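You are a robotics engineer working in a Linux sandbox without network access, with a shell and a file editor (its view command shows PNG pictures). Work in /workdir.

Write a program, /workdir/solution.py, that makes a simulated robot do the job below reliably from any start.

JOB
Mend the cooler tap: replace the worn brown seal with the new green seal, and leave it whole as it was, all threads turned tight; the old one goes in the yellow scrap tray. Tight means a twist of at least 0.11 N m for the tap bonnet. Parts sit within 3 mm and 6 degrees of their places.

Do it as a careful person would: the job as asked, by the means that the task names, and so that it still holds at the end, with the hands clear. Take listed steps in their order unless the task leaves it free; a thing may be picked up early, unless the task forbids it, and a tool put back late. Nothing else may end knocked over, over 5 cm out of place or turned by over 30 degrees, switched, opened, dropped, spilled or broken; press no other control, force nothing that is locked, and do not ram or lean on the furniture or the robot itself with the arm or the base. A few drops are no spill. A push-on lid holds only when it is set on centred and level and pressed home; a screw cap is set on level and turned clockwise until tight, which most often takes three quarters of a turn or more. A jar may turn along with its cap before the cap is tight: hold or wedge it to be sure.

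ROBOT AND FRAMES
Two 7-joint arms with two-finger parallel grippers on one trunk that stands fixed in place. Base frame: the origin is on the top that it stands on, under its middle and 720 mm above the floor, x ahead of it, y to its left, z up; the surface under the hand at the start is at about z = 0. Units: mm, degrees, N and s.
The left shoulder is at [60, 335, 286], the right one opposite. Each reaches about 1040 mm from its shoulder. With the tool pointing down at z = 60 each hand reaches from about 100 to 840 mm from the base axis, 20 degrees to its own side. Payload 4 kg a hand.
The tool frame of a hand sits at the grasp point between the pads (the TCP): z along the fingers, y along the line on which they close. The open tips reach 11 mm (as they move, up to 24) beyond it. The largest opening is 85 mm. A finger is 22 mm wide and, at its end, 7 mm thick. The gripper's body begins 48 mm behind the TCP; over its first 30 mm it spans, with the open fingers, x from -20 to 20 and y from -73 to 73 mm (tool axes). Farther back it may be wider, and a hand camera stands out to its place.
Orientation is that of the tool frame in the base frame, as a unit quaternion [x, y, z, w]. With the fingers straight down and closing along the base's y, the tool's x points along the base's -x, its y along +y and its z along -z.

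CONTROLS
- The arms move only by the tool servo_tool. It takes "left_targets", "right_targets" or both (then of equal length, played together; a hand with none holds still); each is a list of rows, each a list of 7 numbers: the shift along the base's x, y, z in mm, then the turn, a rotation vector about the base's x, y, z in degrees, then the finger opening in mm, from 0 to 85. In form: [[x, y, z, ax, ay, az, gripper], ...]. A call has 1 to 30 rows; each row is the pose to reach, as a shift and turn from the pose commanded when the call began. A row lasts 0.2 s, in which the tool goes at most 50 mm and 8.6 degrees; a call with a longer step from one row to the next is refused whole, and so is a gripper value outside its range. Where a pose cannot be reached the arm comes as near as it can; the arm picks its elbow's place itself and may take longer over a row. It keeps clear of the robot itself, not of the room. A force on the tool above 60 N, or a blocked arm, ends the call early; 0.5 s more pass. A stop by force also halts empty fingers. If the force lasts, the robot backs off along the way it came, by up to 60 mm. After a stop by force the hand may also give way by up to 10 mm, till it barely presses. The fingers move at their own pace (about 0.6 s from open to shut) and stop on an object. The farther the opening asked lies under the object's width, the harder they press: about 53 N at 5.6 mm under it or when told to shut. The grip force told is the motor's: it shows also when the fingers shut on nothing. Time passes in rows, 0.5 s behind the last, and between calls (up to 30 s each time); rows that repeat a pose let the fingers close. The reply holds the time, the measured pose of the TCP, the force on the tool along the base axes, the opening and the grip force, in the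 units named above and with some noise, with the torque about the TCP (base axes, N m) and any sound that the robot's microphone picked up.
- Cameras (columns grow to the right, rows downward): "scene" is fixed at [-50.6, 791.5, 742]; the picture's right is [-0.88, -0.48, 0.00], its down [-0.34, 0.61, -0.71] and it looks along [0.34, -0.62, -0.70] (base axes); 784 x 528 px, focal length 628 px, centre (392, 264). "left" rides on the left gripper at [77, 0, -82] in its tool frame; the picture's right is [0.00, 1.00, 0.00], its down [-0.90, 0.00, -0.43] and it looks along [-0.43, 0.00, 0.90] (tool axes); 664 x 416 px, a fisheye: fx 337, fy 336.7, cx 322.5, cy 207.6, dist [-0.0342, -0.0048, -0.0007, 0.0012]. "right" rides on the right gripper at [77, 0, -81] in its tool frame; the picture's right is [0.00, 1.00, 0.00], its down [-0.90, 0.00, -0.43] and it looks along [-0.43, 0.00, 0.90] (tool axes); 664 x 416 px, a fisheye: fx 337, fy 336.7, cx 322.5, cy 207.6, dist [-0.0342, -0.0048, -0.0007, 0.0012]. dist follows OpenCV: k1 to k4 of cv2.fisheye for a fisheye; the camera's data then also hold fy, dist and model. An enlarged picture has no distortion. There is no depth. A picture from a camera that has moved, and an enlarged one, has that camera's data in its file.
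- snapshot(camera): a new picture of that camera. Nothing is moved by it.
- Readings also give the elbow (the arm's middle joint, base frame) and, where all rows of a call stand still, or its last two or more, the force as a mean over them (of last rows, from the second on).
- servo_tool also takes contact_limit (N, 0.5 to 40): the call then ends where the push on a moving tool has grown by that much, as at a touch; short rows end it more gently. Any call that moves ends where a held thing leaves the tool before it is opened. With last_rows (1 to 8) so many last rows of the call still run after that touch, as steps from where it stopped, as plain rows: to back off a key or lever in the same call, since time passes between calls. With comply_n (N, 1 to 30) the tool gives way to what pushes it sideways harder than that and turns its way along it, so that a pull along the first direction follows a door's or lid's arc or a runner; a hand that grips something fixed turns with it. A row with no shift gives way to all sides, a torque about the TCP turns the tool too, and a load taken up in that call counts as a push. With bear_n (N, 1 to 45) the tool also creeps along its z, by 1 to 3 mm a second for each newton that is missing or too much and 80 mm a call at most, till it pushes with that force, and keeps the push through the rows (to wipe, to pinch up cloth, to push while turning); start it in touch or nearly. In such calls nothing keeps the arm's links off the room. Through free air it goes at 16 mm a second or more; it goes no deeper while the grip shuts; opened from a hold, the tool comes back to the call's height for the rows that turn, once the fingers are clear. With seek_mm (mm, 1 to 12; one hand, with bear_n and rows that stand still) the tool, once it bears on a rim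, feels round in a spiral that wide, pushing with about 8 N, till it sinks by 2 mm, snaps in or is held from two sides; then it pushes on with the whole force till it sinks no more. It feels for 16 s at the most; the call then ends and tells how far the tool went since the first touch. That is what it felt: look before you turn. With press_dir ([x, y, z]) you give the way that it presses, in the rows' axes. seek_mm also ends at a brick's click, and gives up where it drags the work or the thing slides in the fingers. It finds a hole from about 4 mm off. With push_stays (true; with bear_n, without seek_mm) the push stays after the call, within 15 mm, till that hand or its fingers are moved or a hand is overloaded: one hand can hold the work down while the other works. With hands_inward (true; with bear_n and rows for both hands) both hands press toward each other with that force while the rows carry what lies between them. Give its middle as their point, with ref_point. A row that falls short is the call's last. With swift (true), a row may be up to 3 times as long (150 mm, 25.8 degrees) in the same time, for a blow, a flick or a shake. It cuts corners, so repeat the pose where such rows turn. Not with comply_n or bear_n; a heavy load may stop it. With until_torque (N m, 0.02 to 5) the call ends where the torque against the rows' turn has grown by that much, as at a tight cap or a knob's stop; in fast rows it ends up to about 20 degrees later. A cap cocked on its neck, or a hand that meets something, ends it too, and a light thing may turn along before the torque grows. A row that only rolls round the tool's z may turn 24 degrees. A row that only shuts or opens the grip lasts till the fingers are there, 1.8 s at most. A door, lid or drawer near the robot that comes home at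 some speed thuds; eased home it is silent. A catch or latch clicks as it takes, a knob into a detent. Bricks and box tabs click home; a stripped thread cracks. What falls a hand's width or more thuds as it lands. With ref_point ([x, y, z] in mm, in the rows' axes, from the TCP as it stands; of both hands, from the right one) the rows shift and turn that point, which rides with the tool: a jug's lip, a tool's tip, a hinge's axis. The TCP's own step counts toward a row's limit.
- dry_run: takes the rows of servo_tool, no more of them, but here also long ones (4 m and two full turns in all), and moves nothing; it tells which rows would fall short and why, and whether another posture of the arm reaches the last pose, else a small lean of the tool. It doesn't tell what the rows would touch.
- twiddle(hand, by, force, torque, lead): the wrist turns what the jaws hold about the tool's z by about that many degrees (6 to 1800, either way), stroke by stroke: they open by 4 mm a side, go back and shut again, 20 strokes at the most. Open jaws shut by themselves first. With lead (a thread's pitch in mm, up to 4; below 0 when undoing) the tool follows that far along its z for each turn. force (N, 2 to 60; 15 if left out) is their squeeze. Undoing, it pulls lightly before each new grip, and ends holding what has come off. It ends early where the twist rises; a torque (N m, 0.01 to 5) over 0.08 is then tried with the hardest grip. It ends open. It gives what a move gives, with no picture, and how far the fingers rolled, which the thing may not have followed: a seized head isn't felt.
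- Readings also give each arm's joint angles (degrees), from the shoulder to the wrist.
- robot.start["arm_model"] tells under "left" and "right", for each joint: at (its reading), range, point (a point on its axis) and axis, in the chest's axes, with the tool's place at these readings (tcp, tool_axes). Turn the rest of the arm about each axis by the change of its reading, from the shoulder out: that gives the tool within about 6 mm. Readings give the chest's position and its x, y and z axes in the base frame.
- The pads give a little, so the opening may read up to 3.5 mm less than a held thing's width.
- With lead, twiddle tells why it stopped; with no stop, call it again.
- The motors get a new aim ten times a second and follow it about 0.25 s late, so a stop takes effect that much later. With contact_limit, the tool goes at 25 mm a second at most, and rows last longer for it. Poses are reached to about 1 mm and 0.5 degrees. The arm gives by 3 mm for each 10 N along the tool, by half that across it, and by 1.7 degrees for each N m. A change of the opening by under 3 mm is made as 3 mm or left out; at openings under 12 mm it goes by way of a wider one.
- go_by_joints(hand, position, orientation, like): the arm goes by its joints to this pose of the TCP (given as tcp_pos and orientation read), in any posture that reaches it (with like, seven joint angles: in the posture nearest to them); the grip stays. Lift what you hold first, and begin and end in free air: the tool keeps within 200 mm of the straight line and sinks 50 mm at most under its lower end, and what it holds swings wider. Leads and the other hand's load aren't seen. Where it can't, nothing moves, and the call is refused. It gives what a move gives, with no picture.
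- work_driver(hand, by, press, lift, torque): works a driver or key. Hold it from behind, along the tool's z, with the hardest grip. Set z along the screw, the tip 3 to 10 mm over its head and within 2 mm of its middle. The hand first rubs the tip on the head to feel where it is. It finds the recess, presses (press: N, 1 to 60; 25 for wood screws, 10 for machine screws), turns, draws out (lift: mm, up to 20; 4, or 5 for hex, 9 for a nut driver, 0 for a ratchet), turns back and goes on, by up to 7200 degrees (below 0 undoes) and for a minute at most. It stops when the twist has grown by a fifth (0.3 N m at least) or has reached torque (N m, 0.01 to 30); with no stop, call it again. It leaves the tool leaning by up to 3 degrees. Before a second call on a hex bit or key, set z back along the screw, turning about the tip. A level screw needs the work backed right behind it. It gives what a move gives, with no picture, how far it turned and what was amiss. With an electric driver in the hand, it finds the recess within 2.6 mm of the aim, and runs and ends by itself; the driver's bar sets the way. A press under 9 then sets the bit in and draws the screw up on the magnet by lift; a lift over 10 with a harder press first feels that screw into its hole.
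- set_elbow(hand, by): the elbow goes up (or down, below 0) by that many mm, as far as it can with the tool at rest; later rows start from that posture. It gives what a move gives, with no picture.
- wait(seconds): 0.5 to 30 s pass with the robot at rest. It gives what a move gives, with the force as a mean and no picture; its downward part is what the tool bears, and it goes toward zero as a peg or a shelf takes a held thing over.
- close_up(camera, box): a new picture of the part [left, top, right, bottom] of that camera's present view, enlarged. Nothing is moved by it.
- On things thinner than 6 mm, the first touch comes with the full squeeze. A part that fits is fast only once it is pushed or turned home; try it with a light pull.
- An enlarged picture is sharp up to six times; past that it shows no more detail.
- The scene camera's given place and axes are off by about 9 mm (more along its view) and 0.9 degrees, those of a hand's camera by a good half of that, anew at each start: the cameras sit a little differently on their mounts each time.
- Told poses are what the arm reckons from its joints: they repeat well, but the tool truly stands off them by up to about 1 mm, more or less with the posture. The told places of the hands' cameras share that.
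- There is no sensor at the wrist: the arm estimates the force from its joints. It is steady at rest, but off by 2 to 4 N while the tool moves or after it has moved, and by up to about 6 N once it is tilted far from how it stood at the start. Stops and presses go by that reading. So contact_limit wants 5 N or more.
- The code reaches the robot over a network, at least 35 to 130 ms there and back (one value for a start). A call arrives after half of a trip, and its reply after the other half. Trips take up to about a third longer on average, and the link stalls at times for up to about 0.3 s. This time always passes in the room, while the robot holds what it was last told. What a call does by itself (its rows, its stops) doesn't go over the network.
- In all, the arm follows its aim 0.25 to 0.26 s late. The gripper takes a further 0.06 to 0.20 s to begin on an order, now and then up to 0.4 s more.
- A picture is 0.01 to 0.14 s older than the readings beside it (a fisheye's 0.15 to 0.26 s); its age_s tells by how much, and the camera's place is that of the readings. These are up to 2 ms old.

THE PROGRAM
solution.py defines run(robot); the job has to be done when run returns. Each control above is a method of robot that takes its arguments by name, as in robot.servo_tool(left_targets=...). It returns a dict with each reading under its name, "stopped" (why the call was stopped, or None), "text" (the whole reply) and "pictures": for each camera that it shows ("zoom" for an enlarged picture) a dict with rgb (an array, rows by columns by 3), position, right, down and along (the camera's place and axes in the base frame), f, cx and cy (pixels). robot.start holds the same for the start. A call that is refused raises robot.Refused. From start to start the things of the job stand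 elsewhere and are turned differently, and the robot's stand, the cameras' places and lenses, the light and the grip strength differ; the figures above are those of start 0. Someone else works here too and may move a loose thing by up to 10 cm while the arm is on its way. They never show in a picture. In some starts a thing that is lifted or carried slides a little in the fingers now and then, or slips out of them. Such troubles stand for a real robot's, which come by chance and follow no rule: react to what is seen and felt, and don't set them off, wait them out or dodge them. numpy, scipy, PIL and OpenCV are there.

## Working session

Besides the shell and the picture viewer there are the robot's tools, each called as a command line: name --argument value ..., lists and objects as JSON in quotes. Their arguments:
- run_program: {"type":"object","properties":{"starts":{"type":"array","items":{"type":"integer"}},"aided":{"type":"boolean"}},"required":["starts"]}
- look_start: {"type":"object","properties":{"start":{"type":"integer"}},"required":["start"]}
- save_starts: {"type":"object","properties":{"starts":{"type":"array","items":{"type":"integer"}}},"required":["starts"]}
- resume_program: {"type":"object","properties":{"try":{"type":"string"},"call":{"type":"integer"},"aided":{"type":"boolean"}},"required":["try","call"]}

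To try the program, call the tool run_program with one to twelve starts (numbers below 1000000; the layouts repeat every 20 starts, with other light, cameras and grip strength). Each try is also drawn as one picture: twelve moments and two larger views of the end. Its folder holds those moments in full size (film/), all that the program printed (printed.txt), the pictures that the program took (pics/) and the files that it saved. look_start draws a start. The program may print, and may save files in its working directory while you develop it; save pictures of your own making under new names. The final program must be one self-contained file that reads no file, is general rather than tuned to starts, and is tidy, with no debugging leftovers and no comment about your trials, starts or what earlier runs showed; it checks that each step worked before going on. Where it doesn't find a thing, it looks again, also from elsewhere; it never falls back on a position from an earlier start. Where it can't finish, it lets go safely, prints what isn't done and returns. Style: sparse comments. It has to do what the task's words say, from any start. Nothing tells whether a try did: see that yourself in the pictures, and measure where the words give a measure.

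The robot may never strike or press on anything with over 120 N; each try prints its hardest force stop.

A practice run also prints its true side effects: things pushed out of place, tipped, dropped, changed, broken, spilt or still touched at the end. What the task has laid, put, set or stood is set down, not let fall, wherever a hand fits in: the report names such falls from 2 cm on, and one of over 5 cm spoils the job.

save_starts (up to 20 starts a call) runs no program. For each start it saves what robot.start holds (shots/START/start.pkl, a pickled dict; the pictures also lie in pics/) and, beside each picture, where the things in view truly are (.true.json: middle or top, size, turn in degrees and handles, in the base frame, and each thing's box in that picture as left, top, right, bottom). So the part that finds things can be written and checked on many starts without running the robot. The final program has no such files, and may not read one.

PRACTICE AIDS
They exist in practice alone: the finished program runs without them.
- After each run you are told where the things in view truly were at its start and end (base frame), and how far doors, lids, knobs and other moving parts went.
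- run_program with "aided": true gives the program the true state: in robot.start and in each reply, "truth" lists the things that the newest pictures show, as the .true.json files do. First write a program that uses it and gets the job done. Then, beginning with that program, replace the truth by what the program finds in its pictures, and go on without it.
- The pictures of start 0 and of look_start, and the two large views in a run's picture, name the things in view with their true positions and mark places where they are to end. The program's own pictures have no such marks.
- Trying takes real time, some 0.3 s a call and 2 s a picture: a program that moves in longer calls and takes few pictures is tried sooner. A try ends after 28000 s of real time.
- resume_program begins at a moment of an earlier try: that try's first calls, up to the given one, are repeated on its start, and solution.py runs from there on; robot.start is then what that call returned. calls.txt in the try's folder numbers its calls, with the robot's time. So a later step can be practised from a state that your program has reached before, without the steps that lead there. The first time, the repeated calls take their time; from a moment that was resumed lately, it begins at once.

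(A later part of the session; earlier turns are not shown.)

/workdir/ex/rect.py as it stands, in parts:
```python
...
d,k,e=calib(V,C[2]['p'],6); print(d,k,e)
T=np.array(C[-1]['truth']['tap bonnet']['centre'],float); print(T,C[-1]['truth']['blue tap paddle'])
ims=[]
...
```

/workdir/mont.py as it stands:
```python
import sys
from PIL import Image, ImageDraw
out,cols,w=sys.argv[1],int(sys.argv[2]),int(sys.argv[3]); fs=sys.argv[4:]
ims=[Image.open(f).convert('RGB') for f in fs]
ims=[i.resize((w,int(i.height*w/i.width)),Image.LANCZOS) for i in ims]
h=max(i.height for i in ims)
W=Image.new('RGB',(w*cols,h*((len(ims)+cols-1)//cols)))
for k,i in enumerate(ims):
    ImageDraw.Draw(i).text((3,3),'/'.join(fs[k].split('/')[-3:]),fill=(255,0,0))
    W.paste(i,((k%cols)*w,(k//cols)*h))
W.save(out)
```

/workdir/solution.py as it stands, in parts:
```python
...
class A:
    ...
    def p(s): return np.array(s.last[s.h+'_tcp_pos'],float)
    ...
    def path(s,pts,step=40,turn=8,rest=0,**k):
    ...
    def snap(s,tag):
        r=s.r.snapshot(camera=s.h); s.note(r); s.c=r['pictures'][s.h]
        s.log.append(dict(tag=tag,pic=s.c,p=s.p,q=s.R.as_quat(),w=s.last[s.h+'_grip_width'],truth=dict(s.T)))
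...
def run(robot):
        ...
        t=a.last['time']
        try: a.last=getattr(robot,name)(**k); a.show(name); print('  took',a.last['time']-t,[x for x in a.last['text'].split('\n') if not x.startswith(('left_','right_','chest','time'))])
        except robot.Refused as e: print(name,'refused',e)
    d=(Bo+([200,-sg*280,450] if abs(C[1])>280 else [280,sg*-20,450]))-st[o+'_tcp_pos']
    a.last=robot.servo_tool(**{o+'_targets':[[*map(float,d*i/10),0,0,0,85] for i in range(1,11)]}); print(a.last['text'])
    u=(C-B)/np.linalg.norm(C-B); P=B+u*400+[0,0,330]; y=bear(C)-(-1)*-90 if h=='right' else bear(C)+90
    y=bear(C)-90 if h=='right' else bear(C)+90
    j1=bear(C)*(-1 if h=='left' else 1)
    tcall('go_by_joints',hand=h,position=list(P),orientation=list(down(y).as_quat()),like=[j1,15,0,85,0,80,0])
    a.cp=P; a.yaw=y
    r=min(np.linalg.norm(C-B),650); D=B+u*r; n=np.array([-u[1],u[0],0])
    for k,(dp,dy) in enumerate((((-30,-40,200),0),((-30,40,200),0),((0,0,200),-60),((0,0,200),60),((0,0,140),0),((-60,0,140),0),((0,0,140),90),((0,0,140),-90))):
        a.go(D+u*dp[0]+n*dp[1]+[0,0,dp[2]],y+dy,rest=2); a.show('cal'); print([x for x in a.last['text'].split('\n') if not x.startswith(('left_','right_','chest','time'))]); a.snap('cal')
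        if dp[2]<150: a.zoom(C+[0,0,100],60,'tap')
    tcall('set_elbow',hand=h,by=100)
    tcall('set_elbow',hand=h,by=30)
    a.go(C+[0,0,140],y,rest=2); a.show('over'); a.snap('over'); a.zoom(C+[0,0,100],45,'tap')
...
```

View /workdir/m0.png

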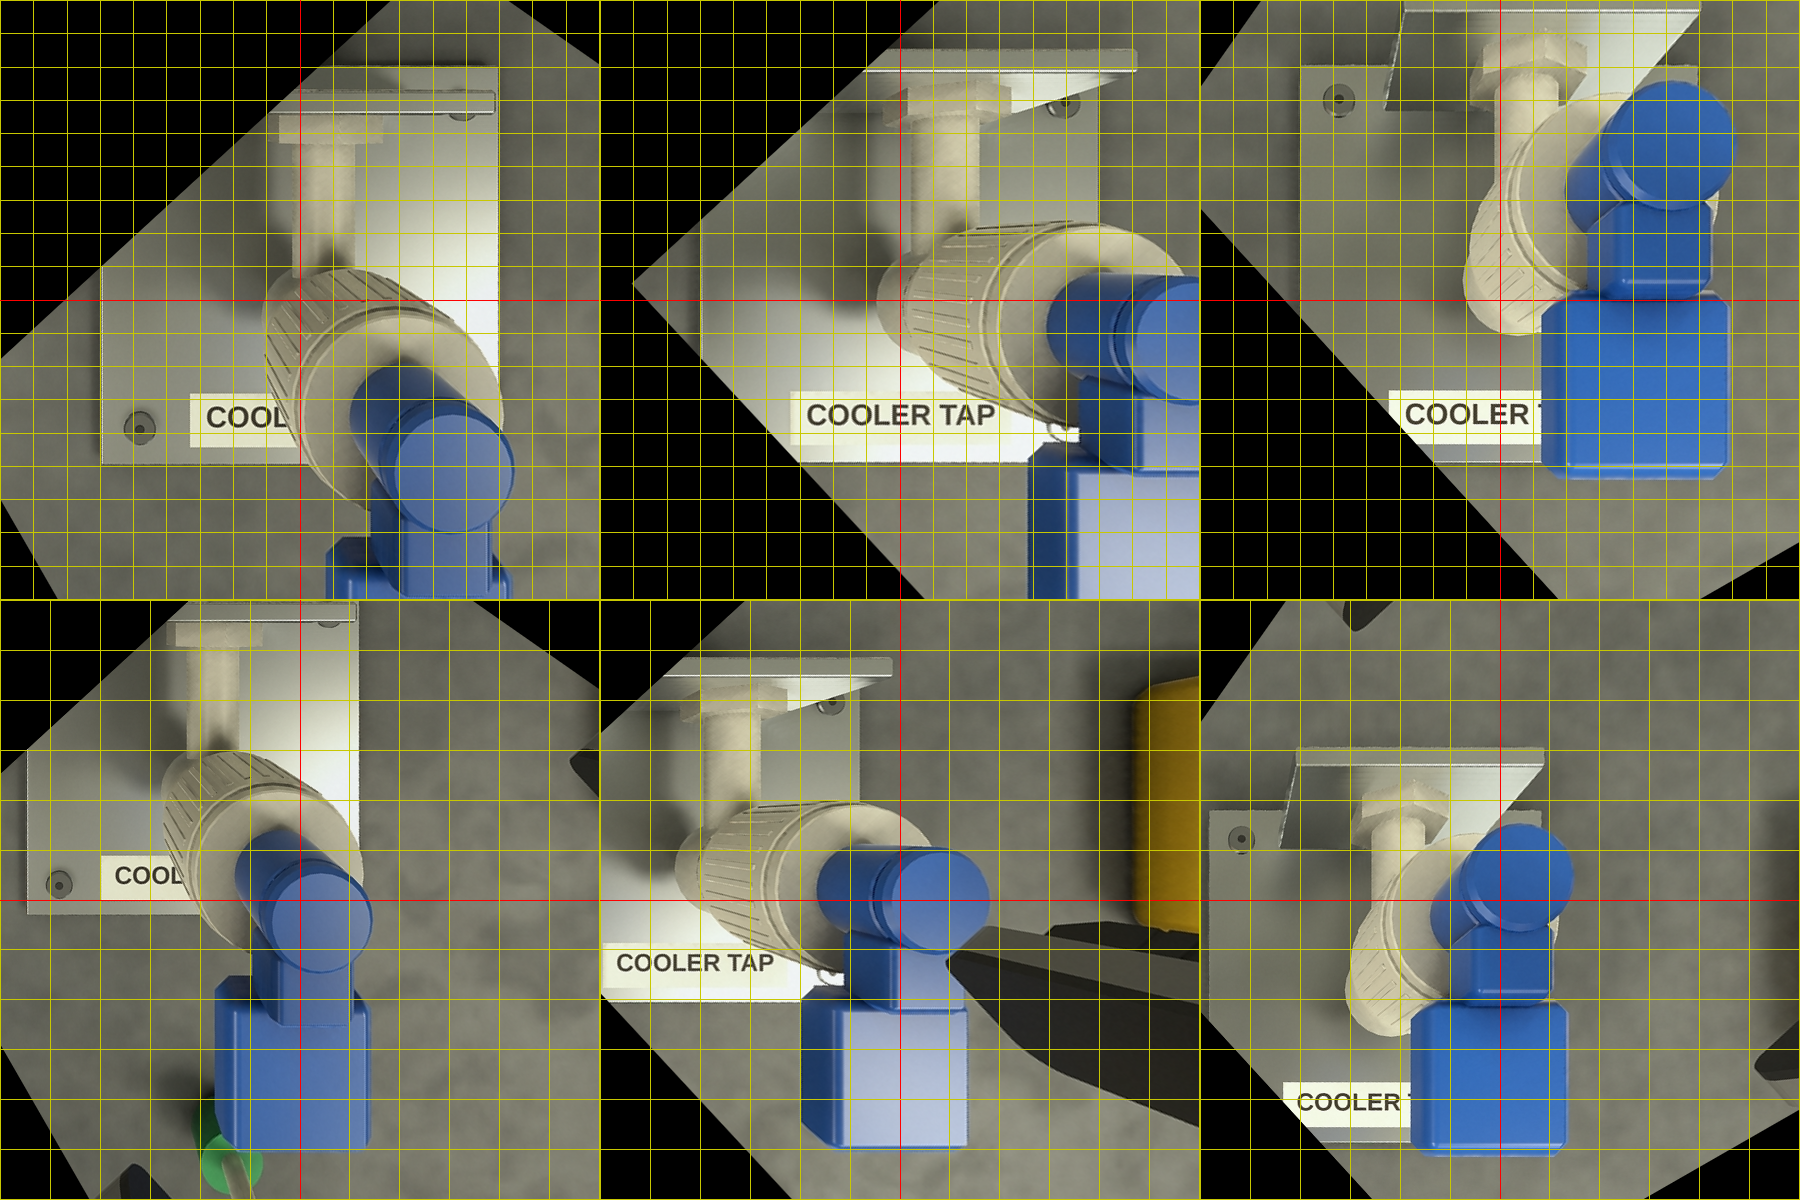

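```bash
cd /workdir
python3 - <<'E'
import pickle,json,numpy as np,glob
np.set_printoptions(suppress=True,precision=0,linewidth=200)
for s in range(10,20):
    S=pickle.load(open(f'shots/{s}/start.pkl','rb')); T={t['name']:t for f in glob.glob(f'shots/{s}/pics/*.true.json') for t in json.load(open(f))['things']}
    L=T['cooler tap leaflet']; a=np.radians(L['yaw']); u=np.array([np.cos(a),np.sin(a)]); n=np.array([-u[1],u[0]])
    def loc(k):
        if k not in T: return None
        d=np.array(T[k]['centre'][:2])-L['centre'][:2]; return np.array([d@u,d@n])
    print(s,'L',np.array(S['left_tcp_pos']),np.array(S['left_joint angles']),'R',np.array(S['right_tcp_pos']),np.array(S['right_joint angles']),'leaf',L['yaw'],L['size'][0],loc('tap bonnet'),loc('new green seal'),loc('yellow scrap tray'))
E
python3 mont.py m0.png 4 490 shots/{0,3,4,6,8,9,11,12,13,15,16,17,18,19}/pics/*scene.png;  grep -h -m3 -A12 "" runs/009_start13/calls.txt | cut -c1-250 | head -5
```

```text
10 L [541. -52. 302.] [ 34.  47. -15.  38.  11.  96. 137.] R [ 501. -561.  278.] [  -5.   30.   38.   77.  -18.   79. -137.] leaf -73.0 420.0 [   4. -232.] [-216. -231.] None
11 L [446. 114. 296.] [  6.  22. -34.  85.  13.  77. 139.] R [ 465. -280.  336.] [-40.  34. -82.  84.  34.  91. 140.] leaf 2.0 420.0 [   4. -264.] [-182. -279.] [ 224. -252.]
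12 L [538.  78. 336.] [ 17.  34. -23.  56.  13.  92. 144.] R [ 397. -234.  382.] [-44.  24. -89.  86.  25.  93. 136.] leaf 11.0 420.0 [-143. -213.] [-155. -317.] [  77. -235.]
13 L [361. 105. 356.] [ 17.  10. -24.  87.   4.  84. 139.] R [ 367. -277.  351.] [114. -28.  72. 100.  26.  89. 136.] leaf -18.0 420.0 [ -19. -320.] [-132. -348.] [ 184. -233.]
14 L [450. 550. 358.] [  -2.   21.   42.   76.  -14.   88. -137.] R [373.  52. 302.] [ 52.  26.   3.  74.  -1.  80. 131.] leaf -108.0 420.0 [  65. -252.] [ 125. -358.] [ 268. -165.]
15 L [388. 551. 386.] [ -12.   12.   28.   80.   -5.   90. -140.] R [375.  36. 256.] [ 49.  26.   0.  82.   0.  72. 131.] leaf -77.0 420.0 [  27. -259.] [  93. -393.] [ 246. -289.]
16 L [362. 106. 368.] [ 17.  10. -24.  85.   4.  86. 139.] R [ 463. -386.  332.] [  43.   25.   78.   88.  -25.   86. -145.] leaf -21.0 420.0 [  -4. -333.] [  51. -448.] [ 194. -236.]
17 L [439. 135. 308.] [  3.  20. -34.  86.  11.  78. 142.] R [ 429. -167.  311.] [ -9.  19. -46.  89.  14.  78. 142.] leaf -110.0 420.0 [ -15. -306.] [-191. -354.] [ 185. -212.]
18 L [369.  72. 350.] [ 28.  13. -15.  84.   4.  83. 137.] R [ 465. -282.  329.] [-40.  33. -81.  85.  33.  89. 141.] leaf 15.0 420.0 [-130. -233.] [-242. -162.] [  88. -271.]
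19 L [415. 470. 324.] [  30.   16.   68.   94.  -15.   80. -140.] R [376.  10. 376.] [ 49.  21.   3.  68.  -1.  91. 134.] leaf -92.0 420.0 [ -30. -309.] [-193. -260.] [ 189. -282.]
1 1.4 s servo_tool
2 2.4 s servo_tool
3 4.7 s servo_tool
4 4.8 s snapshot
5 7.2 s servo_tool
```

View /workdir/m0.png

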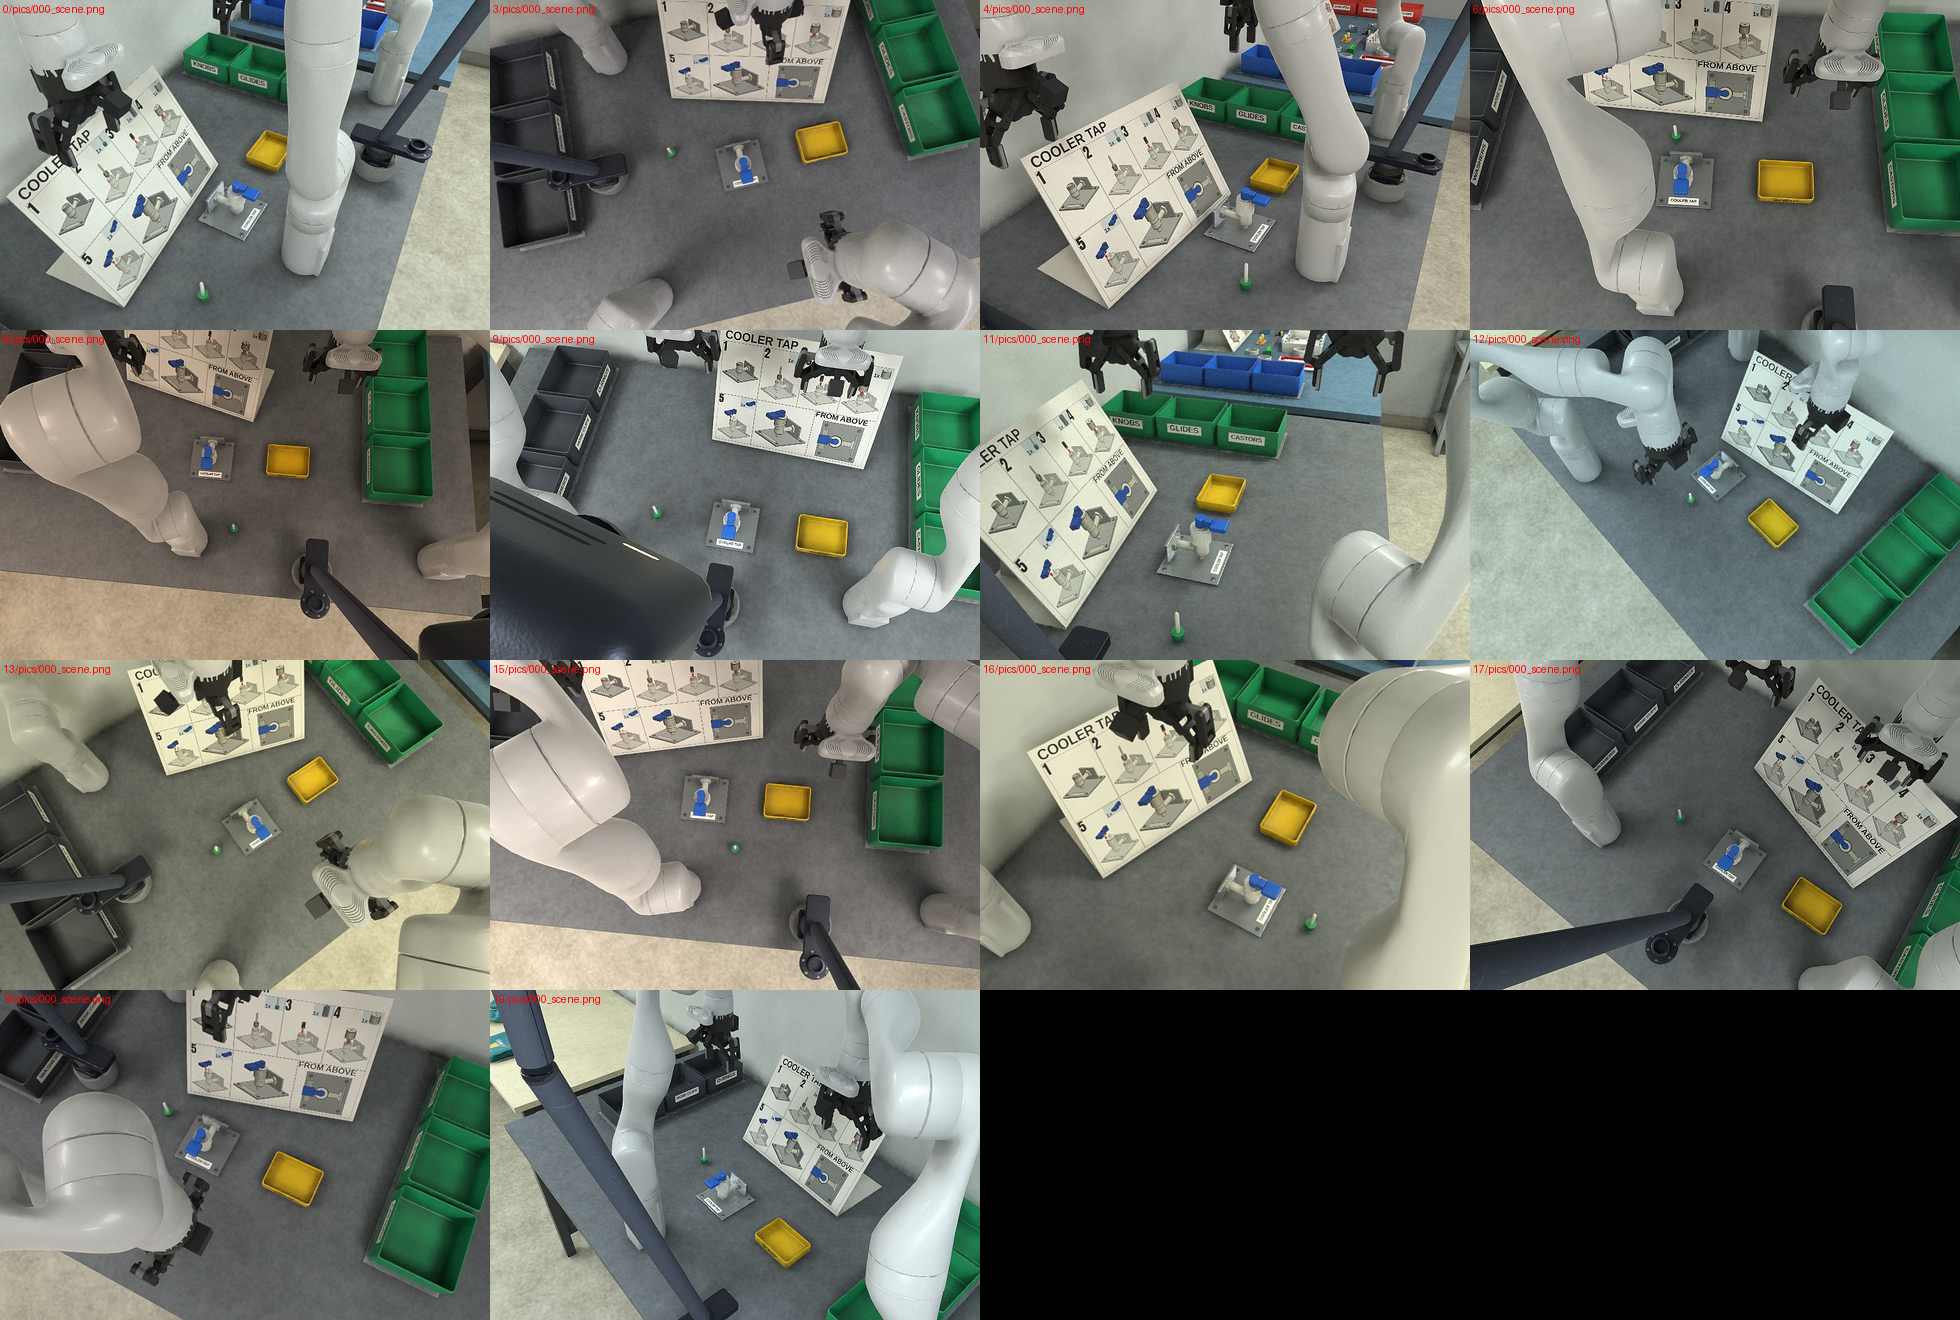

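```bash
mkdir -p /workdir/src; cd /workdir; cat > src/10_base.py <<'E'
"""Mend the cooler tap: strip it, swap the worn seal for the new one and build it up again."""
import itertools

import cv2
import numpy as np
from scipy.optimize import least_squares
from scipy.spatial.transform import Rotation

UP = np.array([0.0, 0.0, 1.0])


class Trouble(Exception):
    """A step did not work and may be tried again."""


class Dropped(Trouble):
    """The held part left the fingers."""


class GiveUp(Exception):
    """The job cannot be finished."""


def wrap(angle):
    return (angle + 180) % 360 - 180


def turn(vector):
    return Rotation.from_rotvec(vector, degrees=True).as_matrix()


def heading(vector):
    return np.degrees(np.arctan2(vector[1], vector[0]))


def direction(angle):
    return np.array([np.cos(np.radians(angle)), np.sin(np.radians(angle)), 0.0])


def length(vector):
    return np.linalg.norm(vector, axis=-1)


def unit(vector):
    return vector / (length(vector)[..., None] + 1e-9)


def at_height(point, z):
    return np.array([point[0], point[1], z], float)


def apart(a, b):
    return length(np.asarray(a)[..., :2] - np.asarray(b)[..., :2])


def grid(*axes):
    return np.stack(np.meshgrid(*axes, indexing="ij"), -1).astype(float)
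E
cat > src/20_shapes.py <<'E'
# ---------------------------------------------------------------- shapes

class Shape:
    """Drums (radius, z0, z1) on the z axis, boxes (low, high) and drawn rings (radius, z)."""

    def __init__(self, drums=(), boxes=(), rings=()):
        self.drums = list(drums)
        self.boxes = [np.array(box, float) for box in boxes]
        self.rings = list(rings) + [(r, z) for r, *ends in self.drums for z in ends]

    def distance(self, points):
        radial = np.hypot(points[..., 0], points[..., 1])
        gaps = [np.stack([radial - r, np.abs(points[..., 2] - (z0 + z1) / 2) - (z1 - z0) / 2], -1)
                for r, z0, z1 in self.drums]
        gaps += [np.abs(points - (low + high) / 2) - (high - low) / 2 for low, high in self.boxes]
        return np.min([length(np.maximum(g, 0)) + np.minimum(g.max(-1), 0) for g in gaps], 0)

    def crosses(self, points, eye, shrink=0.25, start=0.0):
        """Which sight lines from the points to the eye pass through the shape."""
        ray = eye - points
        ray = np.where(np.abs(ray) < 1e-6, 1e-6, ray)
        hit = np.zeros(points.shape[:-1], bool)
        for low, high in self.boxes:
            a, b = (low + shrink - points) / ray, (high - shrink - points) / ray
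            hit |= np.maximum(np.minimum(a, b).max(-1), start) < np.minimum(np.maximum(a, b).min(-1), 1)
        square = (ray[..., :2] ** 2).sum(-1)
        middle = -(points[..., :2] * ray[..., :2]).sum(-1) / square
        for r, z0, z1 in self.drums:
            half = middle ** 2 - ((points[..., :2] ** 2).sum(-1) - (r - shrink) ** 2) / square
            half = np.sqrt(np.maximum(half, 0))
            a, b = (z0 + shrink - points[..., 2]) / ray[..., 2], (z1 - shrink - points[..., 2]) / ray[..., 2]
            enter = np.maximum(np.maximum(np.minimum(a, b), middle - half), start)
            hit |= enter < np.minimum(np.minimum(np.maximum(a, b), middle + half), 1)
        return hit

    def edges(self, eye, spacing):
        """Points and tangents of the edges that the eye can see."""
        points, tangents, lines = [], [], []
        for r, z in self.rings:
            angle = np.linspace(0, 2 * np.pi, max(8, int(2 * np.pi * r / spacing)), endpoint=False)
            points.append(np.stack([r * np.cos(angle), r * np.sin(angle), np.full_like(angle, z)], -1))
            tangents.append(np.stack([-np.sin(angle), np.cos(angle), 0 * angle], -1))
        for r, z0, z1 in self.drums:
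            if length(eye[:2]) > r:
                for side in (-1, 1):
                    limb = r * direction(heading(eye) + side * np.degrees(np.arccos(r / length(eye[:2]))))
                    lines.append((limb + z0 * UP, limb + z1 * UP))
        for box in self.boxes:
            for a, b in itertools.combinations(itertools.product((0, 1), repeat=3), 2):
                if sum(i != j for i, j in zip(a, b)) == 1:
                    lines.append((box[a, (0, 1, 2)], box[b, (0, 1, 2)]))
        for a, b in lines:
            count = max(1, int(length(b - a) / spacing))
            points.append(a + np.outer((np.arange(count) + 0.5) / count, b - a))
            tangents.append(np.tile(unit(b - a), (count, 1)))
        points, tangents = np.vstack(points), np.vstack(tangents)
        seen = ~self.crosses(points, eye)
        return points[seen], tangents[seen]


class Body:
    """A shape at a place; the margin is the room that the hand leaves round it."""

    def __init__(self, shape, p, R=np.eye(3), margin=3.0):
        self.shape, self.p, self.R, self.margin = shape, np.array(p, float), R, margin

    def local(self, points):
        return (points - self.p) @ self.R

    def world(self, points):
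        return np.asarray(points, float) @ self.R.T + self.p

    def distance(self, points):
        return self.shape.distance(self.local(points)) - self.margin

    def hides(self, points, eye, shrink=0.25):
        return self.shape.crosses(self.local(points), self.local(eye), shrink)


SEAL = Shape(drums=[(10.5, 0, 18), (3.6, 18, 58.5), (2.2, 58.5, 61)])
SPRING = Shape(drums=[(7.5, 0, 24)], rings=[(5.25, 0), (5.25, 24)])
BONNET = Shape(drums=[(19.2, 0, 34.2)], rings=[(4.2, 34.2), (16, 0)])
PADDLE = Shape(drums=[(10, 0, 19.7)], boxes=[[(6, -8.2, 2), (21.5, 8.2, 14)], [(20.3, -14.7, 0.3), (51.7, 14.7, 11.7)]])
TRAY = Shape(boxes=[[(-60, -45, 0), (60, 45, 4)], [(-60, -45, 0), (-56, 45, 25)], [(56, -45, 0), (60, 45, 25)],
                    [(-60, -45, 0), (60, -41, 25)], [(-60, 41, 0), (60, 45, 25)]])
STAND = Shape(drums=[(15.5, 10, 64)],
              boxes=[[(-70, -60, 0), (50, 60, 4)], [(-54, -30, 0), (-47, 30, 64)], [(-50, -8, 26), (0, 8, 43)]])
RIM = Shape(drums=[(15.5, 56, 64)], rings=[(11.25, 64)])
SHEET = Shape(boxes=[[(-30, -210, 0), (0, 210, 282)]])
SHEET_LEAN, SHEET_FOOT = 20.0, 96.5
E
cat > src/30_view.py <<'E'
# ---------------------------------------------------------------- pictures

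HUES = {"blue": (200, 245, 0.4), "green": (105, 170, 0.35), "yellow": (34, 60, 0.65), "brown": (12, 50, 0.36)}


class View:
    """One picture with its camera; the mount is a correction (shift, turn) of the told place."""

    def __init__(self, picture, mount=np.zeros(6), grey=None, hand=None):
        self.rgb = picture["rgb"].astype(np.float32) + 3
        self.told_p = np.array(picture["position"], float)
        axes = np.array([picture["right"], picture["down"], picture["along"]], float)
        self.told_R = Rotation.from_matrix(axes.T).as_matrix()
        self.focal = np.array([picture["f"], picture.get("fy", picture["f"])], float)
        self.centre = np.array([picture["cx"], picture["cy"]], float) - 0.5
        self.dist = picture["dist"] if picture.get("model") == "fisheye" else None
        self.size = np.array(self.rgb.shape[1::-1])
        self.hand = hand
        self.fields = {}
        self.mount(mount)
        self.grey = self.table_colour() if grey is None else grey

    def mount(self, mount):
        self.p = self.told_p + self.told_R @ mount[:3]
        self.R = self.told_R @ turn(mount[3:])

    def stretch(self, angle):
        return 1 + angle ** 2 * np.polyval(self.dist[::-1], angle ** 2)

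    def project(self, points):
        v = (points - self.p) @ self.R
        if self.dist is None:
            return v[..., :2] / np.maximum(v[..., 2:], 1e-3) * self.focal + self.centre
        radial = np.hypot(v[..., 0], v[..., 1]) + 1e-9
        angle = np.minimum(np.arctan2(radial, v[..., 2]), 1.5)
        return v[..., :2] * (angle * self.stretch(angle) / radial)[..., None] * self.focal + self.centre

    def hit(self, pixels, z=0.0):
        """Where the pixels' rays meet the level z."""
        m = (pixels - self.centre) / self.focal
        if self.dist is not None:
            angle = radial = length(m) + 1e-9
            for _ in range(6):
                angle = radial / self.stretch(angle)
            m = m * (np.tan(angle) / radial)[..., None]
        ray = np.concatenate([m, np.ones_like(m[..., :1])], -1) @ self.R.T
        return self.p + ray * ((z - self.p[2]) / np.minimum(ray[..., 2], -1e-3))[..., None]

    def shows(self, points):
        pixels = self.project(points)
        inside = ((pixels > 1) & (pixels < self.size - 2)).all(-1)
        return inside if self.hand is None else inside & ~self.hand.hides(points, self.p, -1.0)

    def sample(self, image, points):
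        """The image's values at points laid out in rows and columns; 0 outside it."""
        pixels = np.clip(self.project(points), -9, 9999).astype(np.float32)
        return cv2.remap(image.astype(np.float32, copy=False), pixels, None, cv2.INTER_LINEAR)

    def table_colour(self):
        """The commonest dark grey on the level of the table."""
        points = grid(np.arange(0, 700, 6), np.arange(-600, 600, 6), [0])[:, :, 0]
        colours = self.sample(cv2.blur(self.rgb, (3, 3)), points)[self.shows(points)]
        colours = colours[(colours.min(1) > 0.6 * colours.max(1)) & (colours.min(1) > 20)]
        if len(colours) < 50:
            return np.full(3, 100, np.float32)
        level = np.log(colours.mean(1))
        steps = np.arange(3.5, 5.1, 0.05)
        peak = steps[np.argmax([(np.abs(level - step) < 0.15).sum() for step in steps])]
        return np.median(colours[np.argsort(np.abs(level - peak))[:len(level) // 4]], 0)

    def hsv(self):
        return cv2.split(cv2.cvtColor(cv2.GaussianBlur(self.rgb, (0, 0), 0.8) / self.grey, cv2.COLOR_RGB2HSV))

    def mask(self, colour):
        hue, saturation, value = self.hsv()
        if colour == "white":
            return (saturation < 0.3) & (value > 1.45)
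        if colour == "table":
            level = cv2.GaussianBlur(np.log(value), (0, 0), 0.8)
            slope = np.hypot(*np.gradient(level))
            return (saturation < 0.12) & (value > 0.55) & (value < 1.5) & (slope < 0.03)
        low, high, least = HUES[colour]
        return (hue > low) & (hue < high) & (saturation > least) & (value > 0.3)

    def blobs(self, colour, z, smallest, largest):
        """Middles of the patches of a colour whose area on the level z suits."""
        mask = cv2.morphologyEx(self.mask(colour).astype(np.uint8), cv2.MORPH_CLOSE, np.ones((3, 3)))
        found = []
        for contour in cv2.findContours(mask, cv2.RETR_EXTERNAL, cv2.CHAIN_APPROX_NONE)[0]:
            moments = cv2.moments(self.hit(contour[:, 0].astype(float), z)[:, :2].astype(np.float32))
            if len(contour) > 8 and smallest < moments["m00"] < largest:
                found.append(np.array([moments["m10"] / moments["m00"], moments["m01"] / moments["m00"], z]))
        return found

    def table_round(self, point, inner, outer):
        """The share of a ring round the point that shows bare table."""
        ring = np.array([[at_height(point, 0) + r * direction(a) for a in range(0, 360, 10)]
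                         for r in np.linspace(inner, outer, 4)])
        seen = self.shows(ring)
        return self.sample(self.mask("table"), ring)[seen].sum() / max(seen.sum(), 40)


def spot_colour(views, colour, z, areas, ring):
    """Places of coloured things that stand on the bare table, the likeliest first."""
    found = [(view.table_round(point, *ring), point) for view in views for point in view.blobs(colour, z, *areas)]
    places = []
    for share, point in sorted(found, key=lambda item: -item[0]):
        if share > 0.25 and length(point) < 1200 and all(apart(point, other) > 45 for other in places):
            places.append(point)
    return places


def find_leaflet(views, tap):
    """The two sheets of the standing leaflet, from its printed face and its edges against the table."""
    slope = np.array([-np.sin(np.radians(SHEET_LEAN)), 0, np.cos(np.radians(SHEET_LEAN))])
    side = np.array([0, 1.0, 0])
    along, rise = np.linspace(-200, 200, 14), np.linspace(10, 230, 7)
    face = np.array([y * side + h * slope for y in along[::2] for h in rise[1::2]])
    inside = np.array([y * side + 5 * slope for y in along] + [s * 205 * side + h * slope for s in (-1, 1) for h in rise])
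    outward = np.array([[1.0, 0, 0]] * len(along) + [s * side for s in (-1, 1) for _ in rise])
    images = []
    for view in views:
        white = view.mask("white").astype(np.uint8)
        paper = cv2.morphologyEx(white, cv2.MORPH_CLOSE, np.ones((11, 11)))
        ink = np.minimum(cv2.blur((paper - white).astype(np.float32), (41, 41)) * 15, 1)
        images.append((view, paper.astype(np.float32), ink, view.mask("table").astype(np.float32)))

    def score(places, gap):
        R = turn(places[:, 2:] * UP)
        feet = places * [1, 1, 0]

        def put(points):
            return np.einsum("nij,kj->nki", R, points) + feet[:, None]

        total = 0
        for view, paper, ink, table in images:
            edge = view.sample(paper, put(inside - outward * gap / 2)) * view.sample(table, put(inside + outward * (gap + 12)))
            total = total + edge.mean(1) * (0.2 + view.sample(ink, put(face)).mean(1))
        return total

    offsets = grid(np.arange(60, 400, 15), np.arange(-240, 241, 20), np.arange(0, 360, 5)).reshape(-1, 3)
    feet = tap - np.einsum("nij,nj->ni", turn(offsets[:, 2:] * UP), offsets * [1, 1, 0])
    places = np.c_[feet[:, :2], offsets[:, 2]]
    best = places[np.argmax(np.concatenate([score(part, 14) for part in np.array_split(places, 4)]))]
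    for step in (6, 2):
        places = best + grid(*[np.arange(-4, 5)] * 3).reshape(-1, 3) * [step, step, step / 4]
        scores = score(places, step)
        best = places[scores >= 0.98 * scores.max()].mean(0)
    if scores.max() < 0.15:
        return []
    front = at_height(best, 0)
    back = front - 2 * SHEET_FOOT * direction(best[2])
    return [Body(SHEET, foot, turn(yaw * UP) @ turn([0, -SHEET_LEAN, 0]), 20.0)
            for foot, yaw in ((front, best[2]), (back, best[2] + 180))]
E
cat > build.py <<'E'
import glob,sys
parts=[open(f).read().strip('\n') for f in sorted(glob.glob('/workdir/src/[0-9]*.py'))]
open('/workdir/core.py','w').write('\n\n\n'.join(parts)+'\n')
if len(sys.argv)>1:
    extra=[] if sys.argv[1]=='final' else [open(f'/workdir/src/{n}.py').read() for n in sys.argv[1:]]
    open('/workdir/solution.py','w').write('\n\n\n'.join(parts+extra)+'\n')
E
cat > ex/t_scene.py <<'E'
import sys,pickle,json,glob,time; sys.path.insert(0,'/workdir')
from core import *
np.set_printoptions(suppress=True,precision=0,linewidth=200)
ims=[]
for s in map(int,sys.argv[1:] or range(20)):
    S=pickle.load(open(f'shots/{s}/start.pkl','rb')); T={t['name']:t for f in glob.glob(f'shots/{s}/pics/*.true.json') for t in json.load(open(f))['things']}
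    v=View(S['pictures']['scene']); t0=time.time()
    def e(L,k): return [(p[:2]-T[k]['centre'][:2]) if k in T else p for p in L]
    pad=spot_colour([v],'blue',97,(500,4000),(110,150)); seal=spot_colour([v],'green',10,(120,1200),(30,50)); tray=spot_colour([v],'yellow',15,(2500,20000),(95,120))
    lf=find_leaflet([v],at_height(pad[0],0)); L=T['cooler tap leaflet']
    if lf: d=((lf[0].p+lf[1].p)/2-L['centre'])@turn((L['yaw'])*UP); d=[*d[:2],wrap(heading(lf[0].R[:,0])-L['yaw']+90)]
    print(s,v.grey,'pad',*e(pad,'blue tap paddle'),'seal',*e(seal,'new green seal'),'tray',*e(tray,'yellow scrap tray'),'leaf',np.array(d) if lf else None,round(time.time()-t0,1))
    im=S['pictures']['scene']['rgb'].copy(); im[v.mask('table')]//=np.array([1,2,1],np.uint8)
    if lf:
        for u in v.project(lf[0].world(SHEET.edges(lf[0].local(v.p),8)[0])): cv2.circle(im,tuple(np.clip(u,-9,2000).astype(int)),2,(255,0,0),-1)
    ims.append(cv2.resize(im[...,::-1],(392,264),interpolation=cv2.INTER_AREA))
while len(ims)%5: ims.append(ims[0]*0)
cv2.imwrite('m0.png',np.vstack([np.hstack(ims[i:i+5]) for i in range(0,len(ims),5)]))
E
python3 build.py; python3 ex/t_scene.py
```

```text
0 [ 97. 105. 105.] pad [  9. -13.] [154.  15.] [185. 134.] seal [ 6. -7.] tray [ 18. -16.] leaf [-4. 12. -0.] 0.6
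1 [80. 80. 75.] pad [-14.   4.] [ 270. -177.] [313. -39.] seal [-13.   6.] tray [-12.   1.] leaf [-5. -5.  0.] 0.6
2 [94. 98. 96.] pad [-19. -11.] [147. 255.] [ -3. 254.] seal [-19.  -7.] tray [-21.  -3.] leaf [-19.   2.   1.] 0.5
3 [98. 98. 98.] pad [-5. -3.] [142. 193.] [ 22. 265.] seal [-1. -3.] tray [-7.  2.] leaf [0. 0. 0.] 0.5
4 [94. 97. 95.] pad [13. -6.] [135.  46.] [195. 142.] seal [11. -2.] tray [ 20. -12.] leaf [-18.  13.   1.] 0.6
5 [93. 91. 85.] pad [-29.  -0.] [182. -24.] [177. 123.] seal [-28.  -1.] tray [-29.   0.] leaf [ -6. -25.  -1.] 0.5
6 [93. 96. 93.] pad [-20.  -6.] [185. -64.] seal [-21.  -8.] tray [-20.  -2.] leaf [  9. -21.  -1.] 0.5
7 [81. 85. 81.] pad [-1. -2.] [226. -33.] [269. 109.] seal [ 0. -9.] tray [2. 2.] leaf [ 8.  1. -1.] 0.5
8 [88. 82. 75.] pad [  8. -18.] [213. -29.] [293. 105.] seal [ 13. -19.] tray [ 15. -18.] leaf [16. 23.  0.] 0.5
9 [111. 118. 119.] pad [ -3. -21.] [ 262. -219.] [316. -87.] seal [  2. -27.] tray [  1. -20.] leaf [28.  6. -0.] 0.6
10 [92. 91. 86.] pad [14. -1.] [208. -41.] seal [16. -1.] tray [ 201. -133.   15.] leaf [ 6. 24.  0.] 0.7
11 [112. 119. 114.] pad [-5.  4.] [-55. 247.] [ 36. 201.] seal [-2.  7.] tray [-8.  6.] leaf [-4.  7. -0.] 0.6
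12 [ 95. 110. 113.] pad [ 7. 31.] [222. 227.] [ 72. 242.] seal [ 8. 34.] tray [ 7. 33.] leaf [20. 32. -2.] 0.5
13 [114. 115. 101.] pad [-2.  2.] [784.  27.] [168. 216.] [ 58. 296.] seal [-1.  4.] tray [-6.  8.] leaf [-3. 10. -1.] 0.5
14 [89. 91. 87.] pad [ 0. 25.] [179. -31.] [255.  59.] seal [ 3. 28.] tray [ 1. 30.] leaf [-32.  -5.  -0.] 0.5
15 [98. 96. 92.] pad [-32. -11.] [176. -33.] [181. 109.] seal [-30. -11.] tray [-27.  -8.] leaf [ -4. -37.   0.] 0.5
16 [109. 112. 102.] pad [-6. -6.] [159. 217.] [764. -35.] [ 62. 304.] seal [-8. -2.] tray [-7. -1.] leaf [-6. -5. -0.] 0.5
17 [78. 84. 83.] pad [-7. -2.] [ 188. -188.] [278. -66.] seal [-3. -1.] tray [-5. -4.] leaf [10. -2. -1.] 0.5
18 [89. 91. 90.] pad [-7. -1.] [174. 232.] [ 26. 237.] seal [-6.  4.] tray [-2.  4.] leaf [-1.  8.  1.] 0.6
19 [ 88.  97. 100.] pad [-32. -19.] [ 195. -171.] [251. -11.] seal [-35. -22.] tray [-28. -14.] leaf [ 23. -31.   1.] 0.5
```

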